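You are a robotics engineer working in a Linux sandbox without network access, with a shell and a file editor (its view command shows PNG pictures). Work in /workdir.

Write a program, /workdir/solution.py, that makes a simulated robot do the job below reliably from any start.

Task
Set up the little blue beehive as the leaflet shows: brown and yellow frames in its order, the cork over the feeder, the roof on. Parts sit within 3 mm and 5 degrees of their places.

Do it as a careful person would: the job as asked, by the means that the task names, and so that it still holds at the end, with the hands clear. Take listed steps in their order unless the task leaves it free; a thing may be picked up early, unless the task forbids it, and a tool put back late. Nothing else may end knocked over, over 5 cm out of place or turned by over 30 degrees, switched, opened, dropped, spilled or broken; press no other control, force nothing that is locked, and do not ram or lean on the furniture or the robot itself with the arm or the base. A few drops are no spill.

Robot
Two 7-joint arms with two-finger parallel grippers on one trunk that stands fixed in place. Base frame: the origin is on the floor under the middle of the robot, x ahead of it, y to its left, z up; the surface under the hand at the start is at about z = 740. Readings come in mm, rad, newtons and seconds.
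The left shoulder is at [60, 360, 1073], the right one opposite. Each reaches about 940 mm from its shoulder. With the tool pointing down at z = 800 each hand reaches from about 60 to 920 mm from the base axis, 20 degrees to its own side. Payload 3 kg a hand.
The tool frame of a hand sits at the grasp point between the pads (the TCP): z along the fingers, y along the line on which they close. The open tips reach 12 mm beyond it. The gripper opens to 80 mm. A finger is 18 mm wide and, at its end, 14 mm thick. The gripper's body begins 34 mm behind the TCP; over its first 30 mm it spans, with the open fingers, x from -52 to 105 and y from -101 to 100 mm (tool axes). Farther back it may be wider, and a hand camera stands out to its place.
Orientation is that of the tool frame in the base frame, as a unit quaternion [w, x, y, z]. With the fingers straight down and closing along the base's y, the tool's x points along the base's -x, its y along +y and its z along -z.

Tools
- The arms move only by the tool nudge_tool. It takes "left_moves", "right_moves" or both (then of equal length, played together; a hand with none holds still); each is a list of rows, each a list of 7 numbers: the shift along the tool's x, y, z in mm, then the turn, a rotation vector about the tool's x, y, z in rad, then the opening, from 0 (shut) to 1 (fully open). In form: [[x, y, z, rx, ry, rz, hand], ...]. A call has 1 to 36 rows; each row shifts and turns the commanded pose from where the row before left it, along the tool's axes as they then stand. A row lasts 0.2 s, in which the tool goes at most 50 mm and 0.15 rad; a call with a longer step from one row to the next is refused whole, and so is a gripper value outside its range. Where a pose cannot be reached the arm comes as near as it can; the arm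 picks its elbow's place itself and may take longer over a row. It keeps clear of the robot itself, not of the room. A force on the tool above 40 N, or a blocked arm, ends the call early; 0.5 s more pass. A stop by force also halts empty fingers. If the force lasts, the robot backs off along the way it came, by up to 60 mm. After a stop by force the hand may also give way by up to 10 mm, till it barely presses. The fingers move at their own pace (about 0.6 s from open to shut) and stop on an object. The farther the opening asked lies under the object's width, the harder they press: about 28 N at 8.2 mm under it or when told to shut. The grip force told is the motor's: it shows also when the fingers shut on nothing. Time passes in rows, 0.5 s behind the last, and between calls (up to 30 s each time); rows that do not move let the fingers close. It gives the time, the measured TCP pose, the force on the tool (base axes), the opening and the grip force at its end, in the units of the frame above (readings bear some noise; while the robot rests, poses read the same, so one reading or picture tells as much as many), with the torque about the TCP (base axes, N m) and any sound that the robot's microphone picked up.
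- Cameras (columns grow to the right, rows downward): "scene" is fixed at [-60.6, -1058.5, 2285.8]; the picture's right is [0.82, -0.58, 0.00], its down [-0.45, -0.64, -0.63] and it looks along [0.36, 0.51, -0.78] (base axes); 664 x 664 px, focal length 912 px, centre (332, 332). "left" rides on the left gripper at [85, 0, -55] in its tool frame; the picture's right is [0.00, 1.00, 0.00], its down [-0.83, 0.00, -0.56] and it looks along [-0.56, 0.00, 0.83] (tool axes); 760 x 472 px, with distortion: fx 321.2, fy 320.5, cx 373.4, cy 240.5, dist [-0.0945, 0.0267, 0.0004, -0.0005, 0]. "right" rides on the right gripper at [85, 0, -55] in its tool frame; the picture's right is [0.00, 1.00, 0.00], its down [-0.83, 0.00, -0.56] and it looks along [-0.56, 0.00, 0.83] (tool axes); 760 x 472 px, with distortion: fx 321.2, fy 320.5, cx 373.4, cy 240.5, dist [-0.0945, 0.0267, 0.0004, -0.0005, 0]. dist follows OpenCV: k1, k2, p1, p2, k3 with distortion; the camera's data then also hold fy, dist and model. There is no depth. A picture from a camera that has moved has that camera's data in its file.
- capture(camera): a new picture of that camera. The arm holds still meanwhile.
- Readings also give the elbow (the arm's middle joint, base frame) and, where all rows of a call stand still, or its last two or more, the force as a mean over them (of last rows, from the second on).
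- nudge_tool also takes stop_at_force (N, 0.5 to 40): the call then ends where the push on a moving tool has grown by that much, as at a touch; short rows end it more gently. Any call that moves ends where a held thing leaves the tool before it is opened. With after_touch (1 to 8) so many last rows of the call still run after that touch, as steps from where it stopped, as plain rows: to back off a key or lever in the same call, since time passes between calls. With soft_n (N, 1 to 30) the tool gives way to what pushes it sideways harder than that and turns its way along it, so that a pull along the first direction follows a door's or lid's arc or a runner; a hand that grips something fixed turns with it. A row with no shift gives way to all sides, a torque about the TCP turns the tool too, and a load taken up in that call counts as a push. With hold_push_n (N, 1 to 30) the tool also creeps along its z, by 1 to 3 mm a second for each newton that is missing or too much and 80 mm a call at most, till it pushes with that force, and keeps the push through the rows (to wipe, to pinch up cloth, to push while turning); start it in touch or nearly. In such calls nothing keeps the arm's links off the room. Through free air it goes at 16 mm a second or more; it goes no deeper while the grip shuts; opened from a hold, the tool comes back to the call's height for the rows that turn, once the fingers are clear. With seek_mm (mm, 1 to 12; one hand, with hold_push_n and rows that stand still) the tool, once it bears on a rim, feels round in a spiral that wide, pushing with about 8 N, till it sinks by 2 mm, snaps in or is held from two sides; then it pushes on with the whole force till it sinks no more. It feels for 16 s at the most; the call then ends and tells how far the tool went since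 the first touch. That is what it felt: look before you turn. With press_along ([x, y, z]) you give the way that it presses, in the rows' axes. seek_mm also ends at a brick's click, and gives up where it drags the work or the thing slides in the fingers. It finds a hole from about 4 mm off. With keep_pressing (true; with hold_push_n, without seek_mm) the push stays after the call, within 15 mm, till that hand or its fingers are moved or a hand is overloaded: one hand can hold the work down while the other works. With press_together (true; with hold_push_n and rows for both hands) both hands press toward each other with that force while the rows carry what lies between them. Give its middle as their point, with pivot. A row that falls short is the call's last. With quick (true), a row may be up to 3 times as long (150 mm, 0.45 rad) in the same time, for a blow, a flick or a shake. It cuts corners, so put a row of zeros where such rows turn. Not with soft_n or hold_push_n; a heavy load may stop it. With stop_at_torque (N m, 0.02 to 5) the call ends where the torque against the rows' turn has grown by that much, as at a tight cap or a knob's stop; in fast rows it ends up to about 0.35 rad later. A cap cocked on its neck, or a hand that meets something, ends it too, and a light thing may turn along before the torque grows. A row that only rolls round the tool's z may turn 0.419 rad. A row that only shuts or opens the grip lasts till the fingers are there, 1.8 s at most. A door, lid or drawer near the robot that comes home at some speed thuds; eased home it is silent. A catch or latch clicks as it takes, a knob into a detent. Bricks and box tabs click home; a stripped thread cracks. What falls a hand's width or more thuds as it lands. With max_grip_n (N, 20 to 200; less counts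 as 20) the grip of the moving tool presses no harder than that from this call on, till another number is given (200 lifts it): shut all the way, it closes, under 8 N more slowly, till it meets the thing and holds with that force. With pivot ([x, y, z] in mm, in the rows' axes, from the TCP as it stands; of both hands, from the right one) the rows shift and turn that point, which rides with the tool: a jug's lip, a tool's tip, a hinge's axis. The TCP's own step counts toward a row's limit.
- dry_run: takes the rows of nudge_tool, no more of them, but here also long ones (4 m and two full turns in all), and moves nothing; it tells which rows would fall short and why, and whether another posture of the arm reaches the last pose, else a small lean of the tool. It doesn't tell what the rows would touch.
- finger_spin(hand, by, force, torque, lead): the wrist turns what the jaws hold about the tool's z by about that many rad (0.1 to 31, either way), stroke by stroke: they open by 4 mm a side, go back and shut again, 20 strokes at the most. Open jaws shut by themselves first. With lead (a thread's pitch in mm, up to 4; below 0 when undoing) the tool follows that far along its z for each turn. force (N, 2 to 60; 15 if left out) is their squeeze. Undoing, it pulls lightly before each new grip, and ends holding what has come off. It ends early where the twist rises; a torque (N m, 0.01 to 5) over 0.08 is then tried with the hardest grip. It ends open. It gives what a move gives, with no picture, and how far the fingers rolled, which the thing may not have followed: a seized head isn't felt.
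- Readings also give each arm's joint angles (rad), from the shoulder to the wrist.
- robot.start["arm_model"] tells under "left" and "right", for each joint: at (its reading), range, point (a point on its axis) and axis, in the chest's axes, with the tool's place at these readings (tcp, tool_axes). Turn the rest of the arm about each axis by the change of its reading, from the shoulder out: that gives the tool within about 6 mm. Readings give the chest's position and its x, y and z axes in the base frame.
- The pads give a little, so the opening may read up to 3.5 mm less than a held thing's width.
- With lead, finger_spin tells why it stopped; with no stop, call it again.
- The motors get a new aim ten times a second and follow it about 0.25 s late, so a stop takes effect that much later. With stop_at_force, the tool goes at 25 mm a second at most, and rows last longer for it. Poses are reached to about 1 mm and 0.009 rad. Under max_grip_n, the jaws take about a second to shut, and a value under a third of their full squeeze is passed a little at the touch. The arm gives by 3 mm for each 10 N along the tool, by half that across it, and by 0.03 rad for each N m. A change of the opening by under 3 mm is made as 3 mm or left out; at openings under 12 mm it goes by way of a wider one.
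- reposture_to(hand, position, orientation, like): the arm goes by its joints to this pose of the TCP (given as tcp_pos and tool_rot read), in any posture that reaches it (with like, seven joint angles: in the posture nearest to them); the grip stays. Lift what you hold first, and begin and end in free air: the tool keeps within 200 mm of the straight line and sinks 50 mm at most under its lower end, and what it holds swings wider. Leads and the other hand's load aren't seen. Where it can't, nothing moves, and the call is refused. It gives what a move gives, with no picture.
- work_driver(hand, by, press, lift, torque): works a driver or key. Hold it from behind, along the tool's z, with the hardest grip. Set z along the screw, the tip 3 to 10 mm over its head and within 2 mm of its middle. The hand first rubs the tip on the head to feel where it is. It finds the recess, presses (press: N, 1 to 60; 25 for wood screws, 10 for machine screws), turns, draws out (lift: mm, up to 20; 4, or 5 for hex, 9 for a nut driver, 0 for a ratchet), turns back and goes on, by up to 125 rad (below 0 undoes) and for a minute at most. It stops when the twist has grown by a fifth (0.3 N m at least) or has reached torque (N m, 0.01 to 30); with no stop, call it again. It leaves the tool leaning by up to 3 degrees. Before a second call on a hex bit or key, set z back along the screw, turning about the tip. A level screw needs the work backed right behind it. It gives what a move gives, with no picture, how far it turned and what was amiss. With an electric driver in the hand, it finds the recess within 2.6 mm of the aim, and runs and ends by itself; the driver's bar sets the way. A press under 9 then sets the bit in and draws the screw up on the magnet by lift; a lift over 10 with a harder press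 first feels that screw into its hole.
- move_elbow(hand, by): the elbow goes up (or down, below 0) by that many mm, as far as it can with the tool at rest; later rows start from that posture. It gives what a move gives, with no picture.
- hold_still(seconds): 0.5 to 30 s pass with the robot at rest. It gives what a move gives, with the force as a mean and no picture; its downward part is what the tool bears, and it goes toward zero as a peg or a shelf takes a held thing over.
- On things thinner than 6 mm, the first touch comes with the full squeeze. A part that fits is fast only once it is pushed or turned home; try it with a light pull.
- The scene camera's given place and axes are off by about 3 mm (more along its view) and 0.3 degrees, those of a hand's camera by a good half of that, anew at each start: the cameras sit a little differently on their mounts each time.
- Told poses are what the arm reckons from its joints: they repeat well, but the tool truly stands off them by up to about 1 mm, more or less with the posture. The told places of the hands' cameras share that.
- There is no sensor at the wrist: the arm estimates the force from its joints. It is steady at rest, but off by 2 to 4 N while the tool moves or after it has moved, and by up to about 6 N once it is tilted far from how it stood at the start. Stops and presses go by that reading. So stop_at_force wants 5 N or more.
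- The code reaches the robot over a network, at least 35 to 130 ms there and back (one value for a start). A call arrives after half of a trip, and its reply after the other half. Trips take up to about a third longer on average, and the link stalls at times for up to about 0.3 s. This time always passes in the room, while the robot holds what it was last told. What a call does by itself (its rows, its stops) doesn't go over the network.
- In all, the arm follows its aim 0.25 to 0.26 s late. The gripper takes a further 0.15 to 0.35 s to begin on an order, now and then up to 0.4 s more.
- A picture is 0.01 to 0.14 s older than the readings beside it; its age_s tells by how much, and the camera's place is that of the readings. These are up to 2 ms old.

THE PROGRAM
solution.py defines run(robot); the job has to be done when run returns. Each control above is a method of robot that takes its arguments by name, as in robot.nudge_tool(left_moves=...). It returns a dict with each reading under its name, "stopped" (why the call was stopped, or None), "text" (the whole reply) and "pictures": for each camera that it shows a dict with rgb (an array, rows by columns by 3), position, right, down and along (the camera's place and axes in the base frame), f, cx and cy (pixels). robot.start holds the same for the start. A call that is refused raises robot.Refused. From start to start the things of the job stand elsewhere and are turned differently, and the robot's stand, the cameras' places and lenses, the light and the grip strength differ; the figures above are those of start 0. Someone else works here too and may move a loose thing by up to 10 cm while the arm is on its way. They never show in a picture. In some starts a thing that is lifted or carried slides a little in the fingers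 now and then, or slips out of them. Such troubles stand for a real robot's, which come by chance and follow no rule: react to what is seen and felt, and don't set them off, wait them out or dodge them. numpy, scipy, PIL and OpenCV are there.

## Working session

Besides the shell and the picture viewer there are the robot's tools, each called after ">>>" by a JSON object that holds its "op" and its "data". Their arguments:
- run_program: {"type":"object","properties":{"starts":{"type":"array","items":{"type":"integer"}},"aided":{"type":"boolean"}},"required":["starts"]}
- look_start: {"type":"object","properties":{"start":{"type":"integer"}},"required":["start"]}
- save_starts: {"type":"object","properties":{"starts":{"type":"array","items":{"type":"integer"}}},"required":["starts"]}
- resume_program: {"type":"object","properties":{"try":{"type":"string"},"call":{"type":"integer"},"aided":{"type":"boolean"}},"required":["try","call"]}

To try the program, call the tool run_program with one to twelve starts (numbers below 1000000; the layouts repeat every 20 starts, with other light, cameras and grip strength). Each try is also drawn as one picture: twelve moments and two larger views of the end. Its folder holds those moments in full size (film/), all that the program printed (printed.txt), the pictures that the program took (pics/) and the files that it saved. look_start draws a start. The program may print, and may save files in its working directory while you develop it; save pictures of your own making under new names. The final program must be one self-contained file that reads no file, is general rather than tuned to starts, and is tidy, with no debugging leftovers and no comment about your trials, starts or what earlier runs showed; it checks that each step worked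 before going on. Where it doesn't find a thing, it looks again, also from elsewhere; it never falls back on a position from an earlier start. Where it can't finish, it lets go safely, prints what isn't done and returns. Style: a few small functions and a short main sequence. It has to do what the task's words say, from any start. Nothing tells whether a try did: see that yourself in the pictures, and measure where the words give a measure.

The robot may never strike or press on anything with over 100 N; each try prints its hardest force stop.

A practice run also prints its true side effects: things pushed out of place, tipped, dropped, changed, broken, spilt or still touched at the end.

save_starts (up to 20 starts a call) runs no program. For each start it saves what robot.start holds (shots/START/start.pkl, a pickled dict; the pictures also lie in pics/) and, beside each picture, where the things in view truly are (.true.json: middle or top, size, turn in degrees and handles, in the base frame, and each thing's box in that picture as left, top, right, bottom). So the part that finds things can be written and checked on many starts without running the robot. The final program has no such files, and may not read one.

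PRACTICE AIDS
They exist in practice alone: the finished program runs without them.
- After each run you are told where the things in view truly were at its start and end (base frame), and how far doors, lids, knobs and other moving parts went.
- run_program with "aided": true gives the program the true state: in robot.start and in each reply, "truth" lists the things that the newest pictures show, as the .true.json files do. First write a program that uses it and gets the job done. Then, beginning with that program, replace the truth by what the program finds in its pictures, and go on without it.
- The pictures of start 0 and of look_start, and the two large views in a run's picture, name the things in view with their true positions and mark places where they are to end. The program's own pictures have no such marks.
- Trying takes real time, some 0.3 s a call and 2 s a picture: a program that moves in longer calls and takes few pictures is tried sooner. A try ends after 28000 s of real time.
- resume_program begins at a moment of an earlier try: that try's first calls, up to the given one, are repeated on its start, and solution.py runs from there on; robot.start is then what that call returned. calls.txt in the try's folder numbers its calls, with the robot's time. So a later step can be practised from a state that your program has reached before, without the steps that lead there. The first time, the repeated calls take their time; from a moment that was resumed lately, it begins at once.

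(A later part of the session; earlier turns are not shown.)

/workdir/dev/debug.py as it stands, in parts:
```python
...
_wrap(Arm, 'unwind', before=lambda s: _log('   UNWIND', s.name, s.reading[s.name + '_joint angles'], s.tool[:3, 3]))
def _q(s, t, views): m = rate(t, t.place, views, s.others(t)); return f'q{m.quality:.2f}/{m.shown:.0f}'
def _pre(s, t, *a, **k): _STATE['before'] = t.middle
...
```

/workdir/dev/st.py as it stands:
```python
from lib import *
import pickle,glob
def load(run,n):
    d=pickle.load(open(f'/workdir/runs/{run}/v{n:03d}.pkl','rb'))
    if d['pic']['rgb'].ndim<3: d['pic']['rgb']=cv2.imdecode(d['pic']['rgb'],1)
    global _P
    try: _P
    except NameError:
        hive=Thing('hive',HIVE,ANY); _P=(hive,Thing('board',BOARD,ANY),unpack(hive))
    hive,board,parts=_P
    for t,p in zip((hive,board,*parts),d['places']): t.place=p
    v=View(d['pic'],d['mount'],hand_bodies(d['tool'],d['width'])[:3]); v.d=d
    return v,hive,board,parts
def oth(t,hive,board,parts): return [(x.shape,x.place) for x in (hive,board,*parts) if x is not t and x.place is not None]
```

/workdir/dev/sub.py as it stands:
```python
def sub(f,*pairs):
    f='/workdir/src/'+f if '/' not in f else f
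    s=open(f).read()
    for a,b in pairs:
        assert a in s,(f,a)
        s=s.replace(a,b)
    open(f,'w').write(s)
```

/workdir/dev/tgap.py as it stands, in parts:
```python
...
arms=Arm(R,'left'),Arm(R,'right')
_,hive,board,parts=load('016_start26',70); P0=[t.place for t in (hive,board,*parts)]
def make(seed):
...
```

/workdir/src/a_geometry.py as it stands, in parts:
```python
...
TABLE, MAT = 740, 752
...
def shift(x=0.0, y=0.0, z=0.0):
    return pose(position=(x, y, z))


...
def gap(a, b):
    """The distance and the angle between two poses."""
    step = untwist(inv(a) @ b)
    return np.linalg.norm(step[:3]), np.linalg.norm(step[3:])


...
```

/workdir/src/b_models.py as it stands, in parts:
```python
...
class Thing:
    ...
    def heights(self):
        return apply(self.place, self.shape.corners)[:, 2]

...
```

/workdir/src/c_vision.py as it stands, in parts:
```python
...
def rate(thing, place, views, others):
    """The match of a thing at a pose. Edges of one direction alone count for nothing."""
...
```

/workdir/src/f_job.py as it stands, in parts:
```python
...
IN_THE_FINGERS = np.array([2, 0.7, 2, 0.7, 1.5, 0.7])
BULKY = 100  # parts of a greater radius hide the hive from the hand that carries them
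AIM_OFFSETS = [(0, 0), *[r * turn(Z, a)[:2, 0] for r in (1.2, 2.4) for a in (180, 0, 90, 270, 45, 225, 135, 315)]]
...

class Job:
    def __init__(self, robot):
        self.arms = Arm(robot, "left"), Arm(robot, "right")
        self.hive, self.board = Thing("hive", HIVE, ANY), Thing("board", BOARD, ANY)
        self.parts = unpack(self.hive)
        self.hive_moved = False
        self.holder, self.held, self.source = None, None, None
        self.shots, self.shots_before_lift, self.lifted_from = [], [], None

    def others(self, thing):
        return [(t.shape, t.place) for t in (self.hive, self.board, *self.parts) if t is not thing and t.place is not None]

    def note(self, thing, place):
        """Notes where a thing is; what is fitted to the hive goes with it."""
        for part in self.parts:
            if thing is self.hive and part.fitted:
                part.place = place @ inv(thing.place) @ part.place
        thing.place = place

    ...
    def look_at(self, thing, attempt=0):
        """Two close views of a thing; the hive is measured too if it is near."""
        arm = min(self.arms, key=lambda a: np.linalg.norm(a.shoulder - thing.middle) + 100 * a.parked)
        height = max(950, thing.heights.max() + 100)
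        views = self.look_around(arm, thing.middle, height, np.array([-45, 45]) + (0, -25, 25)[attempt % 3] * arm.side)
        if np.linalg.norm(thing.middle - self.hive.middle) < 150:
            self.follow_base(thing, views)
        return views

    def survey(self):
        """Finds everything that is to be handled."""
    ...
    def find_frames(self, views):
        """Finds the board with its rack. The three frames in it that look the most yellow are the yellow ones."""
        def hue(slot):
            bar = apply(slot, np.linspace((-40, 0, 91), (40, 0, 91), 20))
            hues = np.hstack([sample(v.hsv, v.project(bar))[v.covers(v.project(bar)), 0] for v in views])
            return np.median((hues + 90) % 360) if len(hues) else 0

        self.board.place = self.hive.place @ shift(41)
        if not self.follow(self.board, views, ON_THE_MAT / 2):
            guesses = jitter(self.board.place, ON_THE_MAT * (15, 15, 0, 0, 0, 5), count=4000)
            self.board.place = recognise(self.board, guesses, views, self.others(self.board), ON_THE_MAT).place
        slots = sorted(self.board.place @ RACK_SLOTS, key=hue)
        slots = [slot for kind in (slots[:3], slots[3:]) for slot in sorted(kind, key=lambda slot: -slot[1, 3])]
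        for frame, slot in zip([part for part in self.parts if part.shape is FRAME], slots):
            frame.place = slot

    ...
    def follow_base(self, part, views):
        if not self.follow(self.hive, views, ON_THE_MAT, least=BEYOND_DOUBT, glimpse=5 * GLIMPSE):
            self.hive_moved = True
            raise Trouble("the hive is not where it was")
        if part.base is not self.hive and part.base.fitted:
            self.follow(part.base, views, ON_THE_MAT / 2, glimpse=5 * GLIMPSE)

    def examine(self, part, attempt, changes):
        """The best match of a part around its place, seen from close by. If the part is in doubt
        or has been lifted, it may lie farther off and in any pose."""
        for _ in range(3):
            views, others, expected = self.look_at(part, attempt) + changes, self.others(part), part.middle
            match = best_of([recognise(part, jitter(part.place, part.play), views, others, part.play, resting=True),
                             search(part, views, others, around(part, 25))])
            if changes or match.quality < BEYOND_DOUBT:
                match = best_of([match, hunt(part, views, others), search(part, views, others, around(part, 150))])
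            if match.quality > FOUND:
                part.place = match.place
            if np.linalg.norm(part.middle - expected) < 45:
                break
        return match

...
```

```bash
cd /workdir/dev; export OMP_NUM_THREADS=1; cat resume.py; python3 - <<'E'
from sub import sub
sub('f_job.py',('''        """Notes where a thing is; what is fitted to the hive goes with it."""
        for part in self.parts:
            if thing is self.hive and part.fitted:
                part.place''','''        """Notes where a thing is; what is fitted to the hive or lies on the board goes with it."""
        for part in self.parts:
            if part.place is not None and (thing is self.hive if part.fitted else thing is self.board and on_the_board(part)):
                part.place'''),
('''class Job:''','''def on_the_board(part):
    return MAT - 3 < part.heights.min() < MAT + 12


class Job:'''),
('''            self.follow_base(thing, views)
        return views
''','''            self.follow_base(thing, views)
        self.follow_board(views)
        return views
'''),
('self.hive.place @ shift(41)','self.hive.place @ UNDER_THE_HIVE'),
('''BULKY = 100''','''UNDER_THE_HIVE = shift(41)  # the board's usual pose in the hive's axes
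BULKY = 100'''),
('''    def examine(''','''    def follow_board(self, views):
        """If the hive has shifted, looks whether the board has gone with it."""
        places = self.board.place, self.hive.place @ UNDER_THE_HIVE
        if gap(*places)[0] > 8:
            stayed, went = (rate(self.board, place, views, self.others(self.board)) for place in places)
            if went.quality > stayed.quality + 0.1:
                self.note(self.board, went.place)

    def examine('''))
from st import *
for ns in ((69,70),(73,74),(77,78),(81,82)):
    vs=[load('016_start26',n)[0] for n in ns]; _,hive,board,parts=load('016_start26',ns[1]+1); o=oth(board,hive,board,parts)
    print(ns,hive.place[:2,3],[f'{m.quality:.2f}/{m.shown:.0f}' for m in (rate(board,p,vs,o) for p in (board.place,hive.place@shift(41)))])
E
grep -n "SITS cork" ../runs/014_start19/log.txt | cut -c1-60; dev=1 ./lg 014_start19 'LOCATE queen' 14 | cut -c1-110
```

```text
"usage: resume.py RUN K  -> builds solution.py that goes on at part K; prints the call to resume at"
import sys,pickle,os,base64
raw=open(f'/workdir/runs/{sys.argv[1]}/state{sys.argv[2]}.pkl','rb').read(); d=pickle.loads(raw)
open('/tmp/resume_extra.py','w').write(f'''
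import base64
_SAVED = pickle.loads(base64.b64decode({base64.b64encode(raw)!r}))
def _restore(s):
    for t, p, f in zip(_all(s), _SAVED['places'], _SAVED['fitted']): t.place, t.fitted = p, f
    for a, m, q in zip(s.arms, _SAVED['mounts'], _SAVED['postures']): a.mount, a.posture, a.opening = m, q, a.width
    _N[0] = _SAVED['call']; _STATE['surveyed'] = 1
Job.survey = _restore
_install = Job.install
Job.install = lambda s, p: None if p.fitted else _install(s, p)
''')
os.system('sh /workdir/dev/build.sh /tmp/resume_extra.py'); print('call',d['call'])
(69, 70) [706.33 -39.77] ['0.22/3103', '0.16/3107']
(73, 74) [706.33 -39.77] ['0.11/3984', '0.11/3999']
(77, 78) [706.33 -39.77] ['0.13/4062', '0.14/4084']
(81, 82) [706.33 -39.77] ['0.13/4478', '0.14/4472']
166:2215s #413 v129 SITS cork  q0.42/478 [654.2 -80.5 883.8]
#417 v131 LOCATE plug q0.58/373 [524.1 -356.4 774.5] tilt 2 err [1.1 0.6 -0.5] 
#419 PLAN r c0.0 at[0. 0. 45.] w25 tilt2 wr-32 st395 rise0 > r c0.3 at[0. 0. 45.] w25 tilt0 wr11 st640 rise0 
#422 v132 follow plug q0.50/185 moved [-0.1 0.1 0.] err [1.1 0.7 -0.5]
#424 SEIZED width 25.1 q3 [-0.005, 0.328, 0.012]
#425 STOP row 9 (right): the held thing left the tool None
#425 TROUBLE in lift the plug did not come up with the fingers
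#427 TROUBLE in set_down the plug has slipped out of the fingers
#445 v141 LOCATE plug q0.56/426 [544.5 -294.2 774.] tilt 179 err [0.5 0.8 -1.] 
#445 NO PLAN
#449 v142 follow plug q0.32/217 moved [-0.2 0.1 -0.] err [0.3 0.9 -1.]
#451 SEIZED width 14.5 q3 [0.058, 0.414, 0.065]
#454 v143 follow plug q0.29/183 moved [0.1 0.1 0.1] err [0.6 0.5 -0.6]
#457 v144 follow plug q0.32/183 moved [0. 0. 0.] err [0.6 0.5 -1.]
#458 STOP row 5 (right): touch 8
```

```bash
cd /workdir; ls; wc -l src/*.py; cat src/f_job.py
```

```text
dev
pics
runs
shots
solution.py
src
start0
  172 src/a_geometry.py
  148 src/b_models.py
  338 src/c_vision.py
  127 src/d_arm.py
  151 src/e_plan.py
  377 src/f_job.py
 1313 total


# ---------------------------------------------------------------- the job

ON_THE_MAT = np.array([3, 3, 0.7, 0.1, 0.1, 1.2])
IN_THE_FINGERS = np.array([2, 0.7, 2, 0.7, 1.5, 0.7])
UNDER_THE_HIVE = shift(41)  # the board's usual pose in the hive's axes
BULKY = 100  # parts of a greater radius hide the hive from the hand that carries them
AIM_OFFSETS = [(0, 0), *[r * turn(Z, a)[:2, 0] for r in (1.2, 2.4) for a in (180, 0, 90, 270, 45, 225, 135, 315)]]


def off_seat(part, rise=0):
    """The part's pose in the axes of its seat, or of a place some way above that."""
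    errors = [inv(part.base.place @ shift(z=rise) @ part.seat) @ part.place @ turned for turned in part.turns]
    return min(errors, key=lambda error: gap(HERE, error)[1])


def seated(part):
    error, top = off_seat(part), part.shape.bounds[-1] * Z
    offset = apply(error, top)[0] - top
    straight = angle(error[:3, 2], Z) < 8 if part.round else gap(HERE, error)[1] < 4
    return straight and np.hypot(*offset[:2]) < part.tolerance and -5 < offset[2] < 2.5


def on_the_board(part):
    return MAT - 3 < part.heights.min() < MAT + 12


class Job:
    def __init__(self, robot):
        self.arms = Arm(robot, "left"), Arm(robot, "right")
        self.hive, self.board = Thing("hive", HIVE, ANY), Thing("board", BOARD, ANY)
        self.parts = unpack(self.hive)
        self.hive_moved = False
        self.holder, self.held, self.source = None, None, None
        self.shots, self.shots_before_lift, self.lifted_from = [], [], None

    def others(self, thing):
        return [(t.shape, t.place) for t in (self.hive, self.board, *self.parts) if t is not thing and t.place is not None]

    def note(self, thing, place):
        """Notes where a thing is; what is fitted to the hive or lies on the board goes with it."""
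        for part in self.parts:
            if part.place is not None and (thing is self.hive if part.fitted else thing is self.board and on_the_board(part)):
                part.place = place @ inv(thing.place) @ part.place
        thing.place = place

    def use(self, arm):
        """Sends the other arm out of the way."""
        for other in self.arms:
            if other is not arm and not other.parked:
                other.travel(other.home)
        return arm

    # ------------------------------------------------------------ finding things

    def overview(self, arm, attempt):
        """Two views of an arm's half of the table, from other places at each attempt."""
        views = []
        for y in (400, 130):
            x, yaw = ((570, 0), (480, 20), (650, -20))[attempt % 3]
            self.use(arm).travel(shift(x, y * arm.side, 1090) @ turn(Z, yaw) @ turn(Y, 14) @ DOWN)
            views.append(arm.look())
        return views

    def look_around(self, arm, target, height, yaws):
        views = []
        for yaw in yaws:
            self.use(arm).travel(arm.vantage(target, height, yaw))
            views.append(arm.look())
            self.shots = [*self.shots[-3:], (arm, arm.tool, arm.opening, views[-1].image)]
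        return views

    def look_for_changes(self):
        """The last views from before the lift taken anew, showing only what has changed since."""
        views, shots, self.shots_before_lift = [], self.shots_before_lift, []
        for arm, tool, arm.opening, old in shots:
            self.use(arm).travel(tool)
            views.append(arm.look().keep_changes(old))
        return views

    def look_at(self, thing, attempt=0):
        """Two close views of a thing; the hive is measured too if it is near."""
        arm = min(self.arms, key=lambda a: np.linalg.norm(a.shoulder - thing.middle) + 100 * a.parked)
        height = max(950, thing.heights.max() + 100)
        views = self.look_around(arm, thing.middle, height, np.array([-45, 45]) + (0, -25, 25)[attempt % 3] * arm.side)
        if np.linalg.norm(thing.middle - self.hive.middle) < 150:
            self.follow_base(thing, views)
        self.follow_board(views)
        return views

    def survey(self):
        """Finds everything that is to be handled."""
        sides = self.find_hive()
        self.find_frames(sides[self.arms[1]])
        for part in sorted(self.parts, key=lambda part: -part.shape.radius):
            if part.place is None:
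                part.place = self.find(part, sides.get)

    def find_hive(self):
        """Finds the hive, and learns on it how each camera sits on its mount. Gives each arm's overview."""
        for attempt in range(4):
            sides = {arm: self.overview(arm, attempt) for arm in self.arms}
            views = [some[1] for some in sides.values()]
            guesses = scatter(self.hive, HERE, views, [], np.array([(450, -300), (950, 300)]))
            guesses[:, 2, 3] = MAT
            self.note(self.hive, recognise(self.hive, guesses, views, [], 2 * ON_THE_MAT).place)
            self.hive_moved = not all(self.calibrate(arm, sides[arm]) for arm in reversed(self.arms))
            if not self.hive_moved:
                return sides
        raise Trouble("the hive was not found")

    def calibrate(self, arm, earlier):
        views = self.look_around(arm, self.hive.middle, 1010, np.array([50, -20, -90]) * arm.side)
        inside = [(part.shape, part.place) for part in self.parts if part.fitted]
        mount, place = calibrate(self.hive.place, views, inside)
        place = best_of(rate(self.hive, place @ turn(Z, yaw), views, inside) for yaw in (0, 180)).place
        if min(rate(self.hive, place, [view], inside).quality for view in views) < STILL_THERE:
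            return False
        arm.mount = mount
        self.note(self.hive, place)
        for view in earlier:
            view.camera = view.told @ mount
        return True

    def find_frames(self, views):
        """Finds the board with its rack. The three frames in it that look the most yellow are the yellow ones."""
        def hue(slot):
            bar = apply(slot, np.linspace((-40, 0, 91), (40, 0, 91), 20))
            hues = np.hstack([sample(v.hsv, v.project(bar))[v.covers(v.project(bar)), 0] for v in views])
            return np.median((hues + 90) % 360) if len(hues) else 0

        self.board.place = self.hive.place @ UNDER_THE_HIVE
        if not self.follow(self.board, views, ON_THE_MAT / 2):
            guesses = jitter(self.board.place, ON_THE_MAT * (15, 15, 0, 0, 0, 5), count=4000)
            self.board.place = recognise(self.board, guesses, views, self.others(self.board), ON_THE_MAT).place
        slots = sorted(self.board.place @ RACK_SLOTS, key=hue)
        slots = [slot for kind in (slots[:3], slots[3:]) for slot in sorted(kind, key=lambda slot: -slot[1, 3])]
        for frame, slot in zip([part for part in self.parts if part.shape is FRAME], slots):
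            frame.place = slot

    def find(self, part, views_of):
        """Searches the table for a part, the big ones' or the small ones' half first."""
        matches = []
        for arm in self.arms[::1 if part.shape.radius > BULKY else -1]:
            ends = sorted((-100 * arm.side, 700 * arm.side))
            matches.append(search(part, views_of(arm), self.others(part), np.c_[(330, 950), ends]))
            if matches[-1].quality > FOUND:
                break
        return best_of(matches).place

    def follow(self, thing, views, spread, frame=None, drops=(), least=STILL_THERE, glimpse=GLIMPSE):
        """Measures a thing near where it was. Tells whether it is still there, as far as can be seen."""
        match = track(thing, views, self.others(thing), spread, frame, drops)
        if match.quality > least and match.shown > glimpse:
            self.note(thing, match.place)
        return match.quality > STILL_THERE or match.shown < glimpse

    def follow_base(self, part, views):
        if not self.follow(self.hive, views, ON_THE_MAT, least=BEYOND_DOUBT, glimpse=5 * GLIMPSE):
            self.hive_moved = True
            raise Trouble("the hive is not where it was")
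        if part.base is not self.hive and part.base.fitted:
            self.follow(part.base, views, ON_THE_MAT / 2, glimpse=5 * GLIMPSE)

    def follow_board(self, views):
        """If the hive has shifted, looks whether the board has gone with it."""
        places = self.board.place, self.hive.place @ UNDER_THE_HIVE
        if gap(*places)[0] > 8:
            stayed, went = (rate(self.board, place, views, self.others(self.board)) for place in places)
            if went.quality > stayed.quality + 0.1:
                self.note(self.board, went.place)

    def examine(self, part, attempt, changes):
        """The best match of a part around its place, seen from close by. If the part is in doubt
        or has been lifted, it may lie farther off and in any pose."""
        for _ in range(3):
            views, others, expected = self.look_at(part, attempt) + changes, self.others(part), part.middle
            match = best_of([recognise(part, jitter(part.place, part.play), views, others, part.play, resting=True),
                             search(part, views, others, around(part, 25))])
            if changes or match.quality < BEYOND_DOUBT:
                match = best_of([match, hunt(part, views, others), search(part, views, others, around(part, 150))])
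            if match.quality > FOUND:
                part.place = match.place
            if np.linalg.norm(part.middle - expected) < 45:
                break
        return match

    def locate(self, part, setbacks):
        """Looks for a part where it was last, where it was lifted and all over the table. Tells whether it was found."""
        leads = [part.place, self.lifted_from] if self.shots_before_lift else [part.place]
        changes = self.look_for_changes()
        for attempt in range(setbacks, setbacks + 4):
            matches = []
            for lead in (*leads, None):
                part.place = self.find(part, lambda arm: self.overview(arm, attempt)) if lead is None else lead
                matches.append(self.examine(part, attempt, changes))
                if matches[-1].quality > (FOUND if seated(part) else BEYOND_DOUBT):
                    return True
            best = max(matches, key=lambda match: match.quality)
            if best.quality > FOUND:
                part.place = best.place
                return True
        return False

    def sits(self, part):
        """Looks whether a part that was let go is in its seat."""
        match = track(part, self.look_at(part), self.others(part), part.play / 2)
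        if match.quality > STILL_THERE:
            part.place = match.place
        return match.quality > STILL_THERE and seated(part)

    # ------------------------------------------------------------ moving things

    def plan(self, part):
        for plan in islice(plans(self.arms, part, part.place, self.others(part)), 60):
            poses = [(plan.pick.arm, plan.pick.tool), (plan.put.arm, plan.put.tool)]
            if plan.relay:
                poses += [(plan.pick.arm, giving_pose(plan)), (plan.put.arm, plan.relay.tool)]
            if all(self.use(arm).reaches(tool) for arm, tool in poses):
                return plan
        return None

    def seize(self, part, hold, tool):
        """Takes a last look from close by and shuts the fingers on a part."""
        arm, before = hold.arm, part.place
        arm.opening = opening_for(hold.grip, 4.5)
        arm.travel(tool @ APPROACH)
        spread = part.play * (0.5 if self.holder else (0.5, 0.5, 0.12, 0.1, 0.1, 0.5))
        if not self.follow(part, [arm.look()], spread, shift(*part.middle)) or gap(before, part.place)[0] > 6:
            raise Trouble(f"the {part.name} is not where it was")
        tool = shift(*(part.place - before)[:3] @ inv(before) @ tool[:, 3]) @ tool
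        arm.move(tool @ APPROACH, tool, touch=12)
        if gap(arm.tool, tool)[0] > (3 if arm.reading["stopped"] else 6):
            raise Trouble(f"the fingers met something beside the {part.name}")
        arm.grip(0)
        if arm.width < 1 or not -5 < arm.width - hold.grip.width < 4:
            raise Trouble(f"the fingers missed the {part.name}")
        askew = untwist(inv(arm.tool) @ part.place @ hold.turned @ hold.grip.pose)
        self.holder, self.held = arm, twist(askew * (IN_THE_FINGERS > 1)) @ inv(hold.grip.pose)

    def lift(self, part, pick):
        self.use(pick.arm)
        self.seize(part, pick, pick.tool)
        self.source, self.lifted_from, self.shots_before_lift = pick.arm.tool @ self.held, part.place, self.shots
        if not pick.arm.move(raised(pick.arm.tool), pace=25):
            raise Trouble(f"the {part.name} did not come up with the fingers")

    def sight(self, part):
        """Measures a part in the fingers, and gives the views."""
        arm = self.holder
        views, part.place = [arm.look()], arm.tool @ self.held
        if arm.width < 1:
            raise Trouble(f"the {part.name} has slipped out of the fingers")
        self.follow(part, views, IN_THE_FINGERS, arm.tool, drops=(2, 4, 6))
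        self.held = inv(arm.tool) @ part.place
        return views

    def hand_over(self, part, plan):
        giver = self.holder
        giver.travel(giving_pose(plan))
        self.sight(part)
        self.seize(part, plan.relay, part.place @ plan.relay.turned @ plan.relay.grip.pose)
        self.source = None
        giver.release()
        giver.move(giver.tool @ shift(z=-60))
        self.use(self.holder)

    def put(self, part, hold):
        """Lowers a part by feel from stop to stop, aiming anew at each. Where it catches, it tries a little to the side."""
        def tool_at(stop, offset=(0, 0)):
            return part.base.place @ shift(*offset) @ stop @ seat @ inv(self.held)

        arm, seat, stops = hold.arm, part.seat @ hold.turned, [*part.stops, shift(z=hold.rise or -1)]
        arm.travel(tool_at(stops[0]))
        self.follow_base(part, self.sight(part))
        for above, below in zip(stops, stops[1:]):
            offsets, lean = list(AIM_OFFSETS), np.zeros(2)
            for _ in range(8):
                offset = offsets.pop(np.argmin([np.hypot(*o) - 0.4 * np.dot(o, lean) for o in offsets]))
                arm.move(tool_at(above, offset), touch=15)
                arm.move(tool_at(below, offset), touch=8)
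                self.follow_base(part, self.sight(part))
                error = off_seat(part, max(below[2, 3], 0))
                if (apply(error, part.shape.bounds) - part.shape.bounds)[:, 2].max() < part.slack:
                    break
                lean = unit(error[:2, 2] + 1e-9)
                arm.move(shift(z=3) @ arm.tool, tool_at(above, offset))
                self.sight(part)
            else:
                raise Trouble(f"the {part.name} does not go in")
        arm.release()
        self.holder, part.place = None, part.base.place @ seat

    def set_down(self, part):
        """Lays a part back where it came from, or else on a clear spot."""
        arm = self.use(self.holder)
        arm.move(raised(arm.tool))
        self.sight(part)
        spot = clear_spot(arm, part, self.board.place, self.others(part)) if self.source is None else self.source
        arm.travel(shift(z=110) @ spot @ inv(self.held))
        self.sight(part)
        arm.move(*[shift(z=z) @ spot @ inv(self.held) for z in (110, -3)], touch=8)

    def let_go(self, part):
        """Frees both hands, after setting down what is still held."""
        for arm in sorted(self.arms, key=lambda arm: arm is self.holder):
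            if arm is self.holder:
                with suppress(Trouble):
                    self.set_down(part)
                part.place = arm.tool @ self.held
            if arm.opening == 0:
                arm.release()
        self.holder = None

    def unwedge(self, part):
        """Gets a part out of a tight spot: lifted if any grip is free, or else dragged."""
        others = self.others(part)
        for pick in with_room(holds(self.arms, part, part.place, 14), fit_to_pick, others):
            if self.use(pick.arm).reaches(pick.tool):
                self.lift(part, pick)
                self.source = None
                return self.let_go(part)
        for arm, tool, way in drags(self.arms, part, others):
            self.use(arm).grip(0)
            arm.travel(shift(z=15) @ tool)
            arm.move(shift(z=-15) @ tool, touch=6)
            arm.move(shift(*way) @ arm.tool, pace=8, press=5)
            part.place = shift(*way) @ part.place
            return arm.move(raised(arm.tool))
        raise Trouble(f"no hand can get at the {part.name}")

    def bring(self, part):
        """One attempt to bring a part from where it lies to its seat."""
        plan = self.plan(part)
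        if plan is None:
            return self.unwedge(part)
        if part.shape.radius > BULKY:
            self.follow_base(part, self.look_around(plan.put.arm, self.hive.middle, 1010, (45, -45)))
        self.lift(part, plan.pick)
        if plan.relay:
            self.hand_over(part, plan)
        self.put(part, plan.put)
        part.fitted = self.sits(part)

    def install(self, part):
        """Tries until a part is seen to sit in its place."""
        self.shots_before_lift = []
        for setbacks in range(10):
            try:
                if self.hive_moved:
                    self.find_hive()
                if not self.locate(part, setbacks):
                    break
                if seated(part):
                    part.fitted = self.sits(part)
                else:
                    self.bring(part)
                if part.fitted:
                    return
            except Trouble as trouble:
                print(f"Setback: {trouble}.")
                self.let_go(part)
        raise Trouble(f"the {part.name} could not be put in its place")


def run(robot):
    job = Job(robot)
    try:
        job.survey()
        for part in job.parts:
            job.install(part)
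        print("The hive is set up.")
    except (Trouble, robot.Refused) as trouble:
        print(f"Stopped: {trouble}. Not done: {', '.join(part.name for part in job.parts if not part.fitted)}.")
    with suppress(Trouble, robot.Refused):
        job.use(None)
```

```bash
cd /workdir; cat src/a_geometry.py src/b_models.py
```

```text
"""Sets up the little blue mating hive as its leaflet shows.

Every part is a small solid model. It is found by fitting the model's edges to the pictures of the
hand cameras, taken with a grasp that is free both where it lies and where it goes, measured again
in the fingers, set down by feel and checked in its place. Lengths are in mm, angles in degrees,
and a pose is a 4 x 4 matrix.
"""
from collections import namedtuple
from contextlib import suppress
from functools import cached_property
from itertools import chain, islice, product

import cv2
import numpy as np
from scipy.spatial import ConvexHull
from scipy.spatial.transform import Rotation

X, Y, Z = np.eye(3)
HERE = np.eye(4)
TABLE, MAT = 740, 752


# ---------------------------------------------------------------- poses

def dot(a, b):
    return np.einsum("...c,...c", a, b)


def unit(v):
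    return v / np.sqrt(dot(v, v))[..., None]


def pose(rotation=np.eye(3), position=(0, 0, 0)):
    result = np.eye(4)
    result[:3, :3], result[:3, 3] = rotation, position
    return result


def shift(x=0.0, y=0.0, z=0.0):
    return pose(position=(x, y, z))


def turn(axis, degrees):
    return pose(Rotation.from_rotvec(unit(axis) * degrees, degrees=True).as_matrix())


def twist(steps):
    """The poses that shift by steps[..., :3] and turn by the rotation vectors steps[..., 3:]."""
    steps = np.asarray(steps, float)
    result = np.tile(np.eye(4), steps.shape[:-1] + (1, 1))
    turns = Rotation.from_rotvec(steps[..., 3:].reshape(-1, 3), degrees=True).as_matrix()
    result[..., :3, :3] = turns.reshape(steps.shape[:-1] + (3, 3))
    result[..., :3, 3] = steps[..., :3]
    return result


def untwist(a):
    return np.r_[a[:3, 3], Rotation.from_matrix(a[:3, :3]).as_rotvec(degrees=True)]


def inv(a):
    return np.linalg.inv(a)


def apply(a, points):
    return points @ np.swapaxes(a[..., :3, :3], -1, -2) + a[..., None, :3, 3]


def about(frame, motions):
    """Motions given along the axes of a frame, as motions in the room."""
    return frame @ motions @ inv(frame)


def gap(a, b):
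    """The distance and the angle between two poses."""
    step = untwist(inv(a) @ b)
    return np.linalg.norm(step[:3]), np.linalg.norm(step[3:])


def angle(a, b):
    return np.degrees(np.arccos(np.clip(unit(a) @ unit(b), -1, 1)))


def swing(a, b):
    """The shortest turn that takes direction a to direction b."""
    return pose(Rotation.align_vectors([b], [a])[0].as_matrix())


# ---------------------------------------------------------------- solids

def box(xs, ys, zs):
    """The corners of a box; a single number stands for a range from minus it to plus it."""
    return np.array(list(product(*[(-r, r) if np.isscalar(r) else r for r in (xs, ys, zs)])), float)


def rod(*rings, y=0.0):
    """The corners of an upright round solid through rings of (radius, height)."""
    angles = np.arange(32) * np.pi / 16
    return np.array([(r * np.cos(a), y + r * np.sin(a), z) for r, z in rings for a in angles])


def hull_edges(hull, spacing):
    """Points along the edges of a convex solid: rows of place, direction and both face normals."""
    rows = []
    for i, k in product(range(len(hull.simplices)), range(3)):
        j = hull.neighbors[i, k]
        first, second = hull.equations[[i, j], :3]
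        if i < j and first @ second < 0.999:
            a, b = hull.points[np.delete(hull.simplices[i], k)]
            count = int(np.linalg.norm(b - a) / spacing + 0.618 * (3 * i + k) % 1)
            rows += [(a + (b - a) * (n + 0.5) / count, unit(b - a), first, second) for n in range(count)]
    return np.reshape(rows, (-1, 4, 3))


class Shape:
    """A body made of convex solids. Marks (holes, slits) only add their top outline to its edges,
    and blanks only add to its bulk. Edges under the height `shaded` are lost in its own shadow."""

    def __init__(self, solids, marks=(), blanks=(), spacing=3.0, shaded=-np.inf):
        self.solids, self.spacing = [*solids, *blanks], spacing
        self.corners = np.vstack(self.solids)
        self.bounds = box(*zip(self.corners.min(0), self.corners.max(0)))
        self.middle = self.bounds.mean(0)
        self.radius = np.linalg.norm(self.corners - self.middle, axis=1).max()
        hulls = [ConvexHull(s) for s in self.solids]
        self.planes = [np.unique(h.equations.round(5), axis=0) for h in hulls]
        self.wire = np.vstack([np.vstack([h.points, h.points.mean(0), hull_edges(h, spacing)[:, 0]]) for h in hulls])
        edges = np.vstack([hull_edges(h, spacing) for h in hulls[:len(solids)]])
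        filled = sum(self.distance(edges[:, 0] + 0.2 * (a * edges[:, 2] + b * edges[:, 3])) < 0
                     for a, b in product((-1, 1), repeat=2))
        outlines = [hull_edges(ConvexHull(m), spacing) for m in marks]
        edges = edges[(filled % 2 == 1) & (edges[:, 0, 2] > shaded)]
        self.edges = np.vstack([edges, *[e[e[:, 2:, 2].max(1) > 0.99] for e in outlines]])

    def distance(self, points):
        """How far points lie outside the body (below 0: inside)."""
        return np.min([(p[:, :3] @ points.T + p[:, 3:]).max(0) for p in self.planes], axis=0)

    def nearest(self, other, place, limit):
        """The least distance from the body to the edges of another, if that is under limit."""
        points = place[:3, :3] @ other.wire.T + place[:3, 3:]
        close = ((points > self.bounds[:1].T - limit) & (points < self.bounds[-1:].T + limit)).all(0)
        return self.distance(points.T[close]).min(initial=limit) if close.any() else limit

    def hides(self, points, eye):
        """Which points the body hides from an eye."""
        hidden = np.zeros(len(points), bool)
        for p in self.planes:
            near, far = p[:, :3] @ points.T + p[:, 3:] + 0.15, p[:, :3] @ eye[:, None] + p[:, 3:] + 0.15
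            if not ((near > 0) & (far > 0)).any(0).all():
                cut = near / (near - far + 1e-9)
                enter = np.where(near > 0, np.where(far > 0, 2, cut), 0).max(0)
                leave = np.where((near <= 0) & (far > 0), cut, 1).min(0)
                hidden |= enter < leave
        return hidden


def clearance(bodies, others, limit=8.0, floor=-np.inf):
    """The least distance, up to limit, from some (shape, pose) pairs to others and to the table.
    The first distance under floor will do."""
    least = min(limit, *[apply(place, shape.corners)[:, 2].min() - TABLE for shape, place in bodies])
    inward = inv(np.reshape([place for _, place in others], (-1, 4, 4)))
    bounds = np.reshape([shape.bounds[[0, -1]] for shape, _ in others], (-1, 2, 3))
    for shape, place in bodies:
        middles = apply(inward @ place, shape.middle)[:, 0]
        distances = np.linalg.norm(middles - np.clip(middles, bounds[:, 0], bounds[:, 1]), axis=1)
        for k in np.flatnonzero(distances < shape.radius + limit):
            if least < floor:
                return least
            other, between = others[k][0], inward[k] @ place
            least = min(least, other.nearest(shape, between, limit), shape.nearest(other, inv(between), limit))
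    return least


# ---------------------------------------------------------------- the kit
# The hive's axes: origin under the middle of its body, entrance toward -x, feeder toward -y.

def pair(solid, axis):
    """A solid and its mirror image across an axis."""
    return [solid, solid * (1 - 2 * axis)]


HIVE = Shape(
    [box(69, 133, (0, 16)), *pair(box((59, 69), 133, (16, 119)), X), *pair(box(59, (119, 133), (16, 119)), Y),
     *pair(box((50, 59), 119, (16, 106)), X), box(50, (-71, -66), (16, 49)), box((-105, -69), 60, (0, 10)),
     *pair(box((-79, -76.5), (20, 34), (10, 55)), Y)],
    blanks=[*pair(rod((3, 119), (3, 130), (1.5, 133), y=126), Y), *pair(box((50, 59), (-74, 119), (106, 112)), X),
            *pair(box((-76.5, -69), (27, 34), (10, 55)), Y)], spacing=4, shaded=1)
BOARD = Shape(
    [box(175, 470, (-12, 0)), box((-146, -112), (-373, -339), (0, 34)),
     *[box((x, x + 10), (-420, -350), (0, 20)) for x in (-74, -56)], *[box((-64, -56), (y, y + 8), (0, 20)) for y in (-420, -358)],
     *[box((x, x + 9), (-435, -195), (76, 88)) for x in (-9, 100)],
     *[box((x, x + 9), (y, y + 10), (0, 76)) for x in (-9, 100) for y in (-435, -205)]], spacing=8)
FEEDER = Shape([*pair(box(48, (19, 22), (0, 73)), Y), *pair(box((45, 48), 19, (0, 73)), X), box(45, 19, (0, 44))])
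LID = Shape([box(48, 22.2, (5.6, 8)), box(5.9, 8.9, (8, 25))], blanks=[box(44, 18, (0, 5.6))],
            marks=[m for x in (15, 22, 29, 36) for m in pair(box((x - 1.5, x + 1.5), 14.5, (7, 8)), X)])
FRAME = Shape([box(58, 8, (82, 91)), *pair(box((39, 45.5), 6.3, (2, 82)), X), box(39, 6.3, (2, 6))],
              blanks=[box(39, 2, (6, 82))])
GATE = Shape([box(2.6, 25, (0, 92)), box((-19.5, -2.6), 12.7, (67, 91))])
CROWN = Shape([box(69, 133, (0, 8)), box(60, (-37, -23), (8, 29)), box(60, (61, 75), (8, 29))], shaded=1,
              marks=[rod((r, 0), (r, 8), y=y) for r, y in ((3.8, -126), (3.8, 126), (12.2, -90), (8.7, 22))])
CORK = Shape([rod((16.8, 8), (16.8, 22), (14.8, 24)), rod((9.5, 0), (11, 2), (11, 8))], spacing=2)
PLUG = Shape([rod((12.5, 30), (12.5, 44), (10.7, 46)), rod((7.5, 22), (7.5, 30)), rod((3, 0), (5, 6), (5, 22))], spacing=2)
ROOF = Shape([box(79.6, 143.8, (35, 43)), *pair(box((72, 79.6), 143.8, (0, 35)), X), *pair(box(72, (136, 143.8), (0, 35)), Y),
              box(10.6, 49.5, (43, 62))], shaded=1)

FINGER = Shape([box(9, (0, 14), (-6, 12)), np.vstack([box(9.5, (0, 15), (-6, -5)), box(10.5, (8, 27), (-42, -34))])])
PALM = Shape([np.vstack([box(17, 97, (-36, -35)), box(21, 103, (-60, -48)), box(31, 101, (-100, -88))]),
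              rod((47, -100), (55, -260)), box((-53, -25), 16, (-98, -53))], spacing=6)
CAMERA = Shape([box((68, 106), 16, (-82, -42)), box((20, 70), 8, (-105, -62))], spacing=6)

# Ranges of hue, saturation and value.
ANY = (0, 360), (0, 1), (0, 1)
GREEN = (65, 150), (0.25, 1), (0.06, 1)
PALE = (0, 360), (0, 0.35), (0.3, 1)
BROWN = (-10, 33), (0.15, 1), (0.04, 1)
YELLOW = (30, 70), (0.14, 1), (0.15, 1)
ORANGE = (2, 24), (0.4, 1), (0.35, 1)
WOOD = (22, 65), (0.1, 0.75), (0.2, 1)
RED = (-20, 10), (0.25, 1), (0.15, 1)

RACK_SLOTS = np.array([shift(50, -215 - 40 * k, 5.5) for k in range(6)])
BROWN_SLOTS, YELLOW_SLOTS = (69, 7, -24), (100, 38, -55)

Grip = namedtuple("Grip", "pose width cost roll")


def hand_bodies(tool, opening):
    """The fingers, the palm and the camera as (shape, pose) pairs."""
    return [*[(FINGER, tool @ turn(Z, side) @ shift(y=opening / 2)) for side in (0, 180)], (PALM, tool), (CAMERA, tool)]


def pinches(points, across, width, leans, depth=9, toward=-Z, cost=0.0, roll=0):
    """Grips that close along an axis, with the finger tips depth beyond any of some points. A thin
    part lines up between the fingers even if they come at it askew by roll."""
    for point, lean, side in product(points, leans, (1, -1)):
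        along = turn(across, lean)[:3, :3] @ toward
        axes = np.c_[np.cross(side * across, along), side * across, along]
        yield Grip(pose(axes, point + (depth - 12) * along), width, cost + min(abs(lean), 30) / 50, roll)


class Thing:
    """Something on the table, and where it was last seen. It looks the same after each of its
    turns, and may be found upright or in one of its other rests."""

    def __init__(self, name, shape, colour, turns=1, rests=()):
        self.name, self.shape, self.colour, self.rests = name, shape, colour, np.array([HERE, *rests])
        self.turns = [turn(Z, 360 * k / turns) for k in range(turns)]
        self.round = turns > 2
        self.play = np.repeat([4, np.degrees(4 / shape.radius)], 3)
        self.place, self.base, self.fitted = None, None, False

    @property
    def middle(self):
        return apply(self.place, self.shape.middle)[0]

    @property
    def heights(self):
        return apply(self.place, self.shape.corners)[:, 2]

    def goes(self, base, seat, stops, *grips, slack=2.2, tolerance=3.2):
        """Makes this a part with a seat on a base. On its way down it is aimed anew at each stop, and
        it has caught on something if it stays more than slack too high. It may be seen to sit
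        tolerance beside its seat."""
        self.base, self.seat, self.stops = base, shift(*seat), [shift(*stop) for stop in stops]
        self.slack, self.tolerance = slack, tolerance
        aloft, self.grips = shift(z=2 * TABLE), []
        for grip in chain(*grips):
            room = clearance(hand_bodies(aloft @ grip.pose, grip.width + 9), [(self.shape, aloft)], 4)
            if room > 0.5:
                self.grips.append(grip._replace(cost=grip.cost + (4 - room) / 2))
        return self


def unpack(hive):
    """The parts in the leaflet's order."""
    slight, wide, round_about = range(-20, 21, 10), range(-35, 36, 7), range(0, 360, 15)
    on_edge, on_end, upside_down = turn(X, 90), turn(Y, 90), turn(Y, 180)
    feeder = Thing("feeder", FEEDER, GREEN, 2, [on_edge, on_end, upside_down]).goes(
        hive, (0, -95, 16), [(0, 0, 120), (0, 0, 40)],
        pinches([(x, 20.5, 71) for x in (-30, 30)], Y, 3, wide, roll=14),
        pinches([(x, 20.5, 74) for x in (-32, 0, 32)], Y, 3, wide, depth=8, cost=1, roll=14),
        pinches([(38, 0, 10), (38, 0, 30), (0, 0, 10)], Y, 44, range(45, 271, 15), depth=5, cost=3),
        pinches([(0, 10, 36.7)], Z, 73.5, range(-45, 46, 15), depth=5, toward=-Y, cost=3), slack=4, tolerance=2.2)
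    lid = Thing("feeder lid", LID, PALE, 2, [turn(Y, 158), turn(X, 128)]).goes(
        feeder, (0, 0, 68), [(0, 0, 50), (0, 0, 12)],
        pinches([(0, 0, 21)], X, 12, slight), pinches([(0, 0, 21)], Y, 18, slight, cost=0.5),
        pinches([(25, 0, 6.5), (0, 0, 6.5)], Y, 44, range(90, 271, 15), depth=4, cost=3),
        pinches([(25, 22, 4), (0, 22, 4)], Z, 6.5, range(-30, 31, 15), toward=-Y, cost=6, roll=14))
    frames = [Thing(name, FRAME, colour, 2, [on_edge]).goes(
        hive, (0, y, 25.3), [(0, 0, 110), (0, 0, 18)],
        *[pinches([(57.5, 0, 86.5)], Z, 9, range(-30, 31, 15), depth=4, toward=s * Y, cost=3) for s in (1, -1)],
        *[pinches([(x, 0, 91)], Y, 16, [lean], depth=depth - abs(lean) / 7, cost=x / 20 + (7 - depth) / 4, roll=24)
          for x, depth, lean in product((0, 15, 30), (7, 5), wide)],
        pinches([(48, 0, 90), (56, 0, 89)], Y, 16, range(-36, 61, 12), depth=5, cost=12, roll=24),
        pinches([(44, 0, 45), (42, 0, 4)], Y, 12.6, range(60, 211, 15), depth=6, cost=12), slack=3.5)
        for name, colour, slots in (("brown frame", BROWN, BROWN_SLOTS), ("yellow frame", YELLOW, YELLOW_SLOTS))
        for y in slots]
    lying = [turn(Y, -78), turn(Y, -55), on_end, turn(Y, -90) @ turn(Z, 65), turn(Y, -90) @ turn(Z, -65)]
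    gate = Thing("entrance gate", GATE, ORANGE, 1, lying).goes(
        hive, (-73, 0, 12), [(-10, 0, 60), (0, 0, 50)],
        pinches([(x, 0, 82) for x in (-15.5, -17.5)], Y, 25, [0]), pinches([(-15, 0, 80)], Y, 25, range(-135, 0, 15), depth=7),
        pinches([(0, 0, z) for z in (25, 40, 55, 70)], Y, 50, round_about, depth=4),
        pinches([(0, 0, z) for z in (12, 35)], Y, 50, [-90], depth=1.2, cost=3),
        *[pinches([(0, 0, z) for z in (55, 70, 84)], turn(Z, roll)[:3, 1], 50, range(60, 136, 15), depth=6, cost=5)
          for roll in (-12, 12)],
        *[pinches([(0, 22 * s, z) for z in (20, 40)], X, 6, range(-45, 46, 15), toward=-s * Y, roll=14) for s in (1, -1)],
        slack=5)
    crown = Thing("crown board", CROWN, WOOD).goes(
        hive, (0, 0, 119), [(0, 0, 40), (0, 0, 19)],
        pinches([(0, -30, 22)], Y, 14, slight), pinches([(0, 68, 22)], Y, 14, slight, cost=6), slack=3.5)
    cork = Thing("cork", CORK, WOOD, 12, [on_end, upside_down]).goes(
        crown, (0, -90, 0), [(0, 0, 35), (0, 0, 13)], pinches([(0, 0, 20)], Y, 34, slight),
        pinches([(0, 0, 10)], Y, 34, range(75, 181, 15), depth=4))
    plug = Thing("queen cell plug", PLUG, RED, 12, [turn(Y, 82), upside_down]).goes(
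        crown, (0, 22, -22), [(0, 0, 40), (0, 0, 13)], pinches([(0, 0, 42)], Y, 25, slight),
        pinches([(0, 0, 19)], Y, 15, range(75, 181, 15), depth=5))
    roof = Thing("roof", ROOF, PALE, 2).goes(
        hive, (0, 0, 114), [(0, 0, 60), (0, 0, 42)], pinches([(0, 0, 57)], X, 22, slight), slack=4, tolerance=2.2)
    return [feeder, lid, *frames, gate, crown, cork, plug, roof]
```

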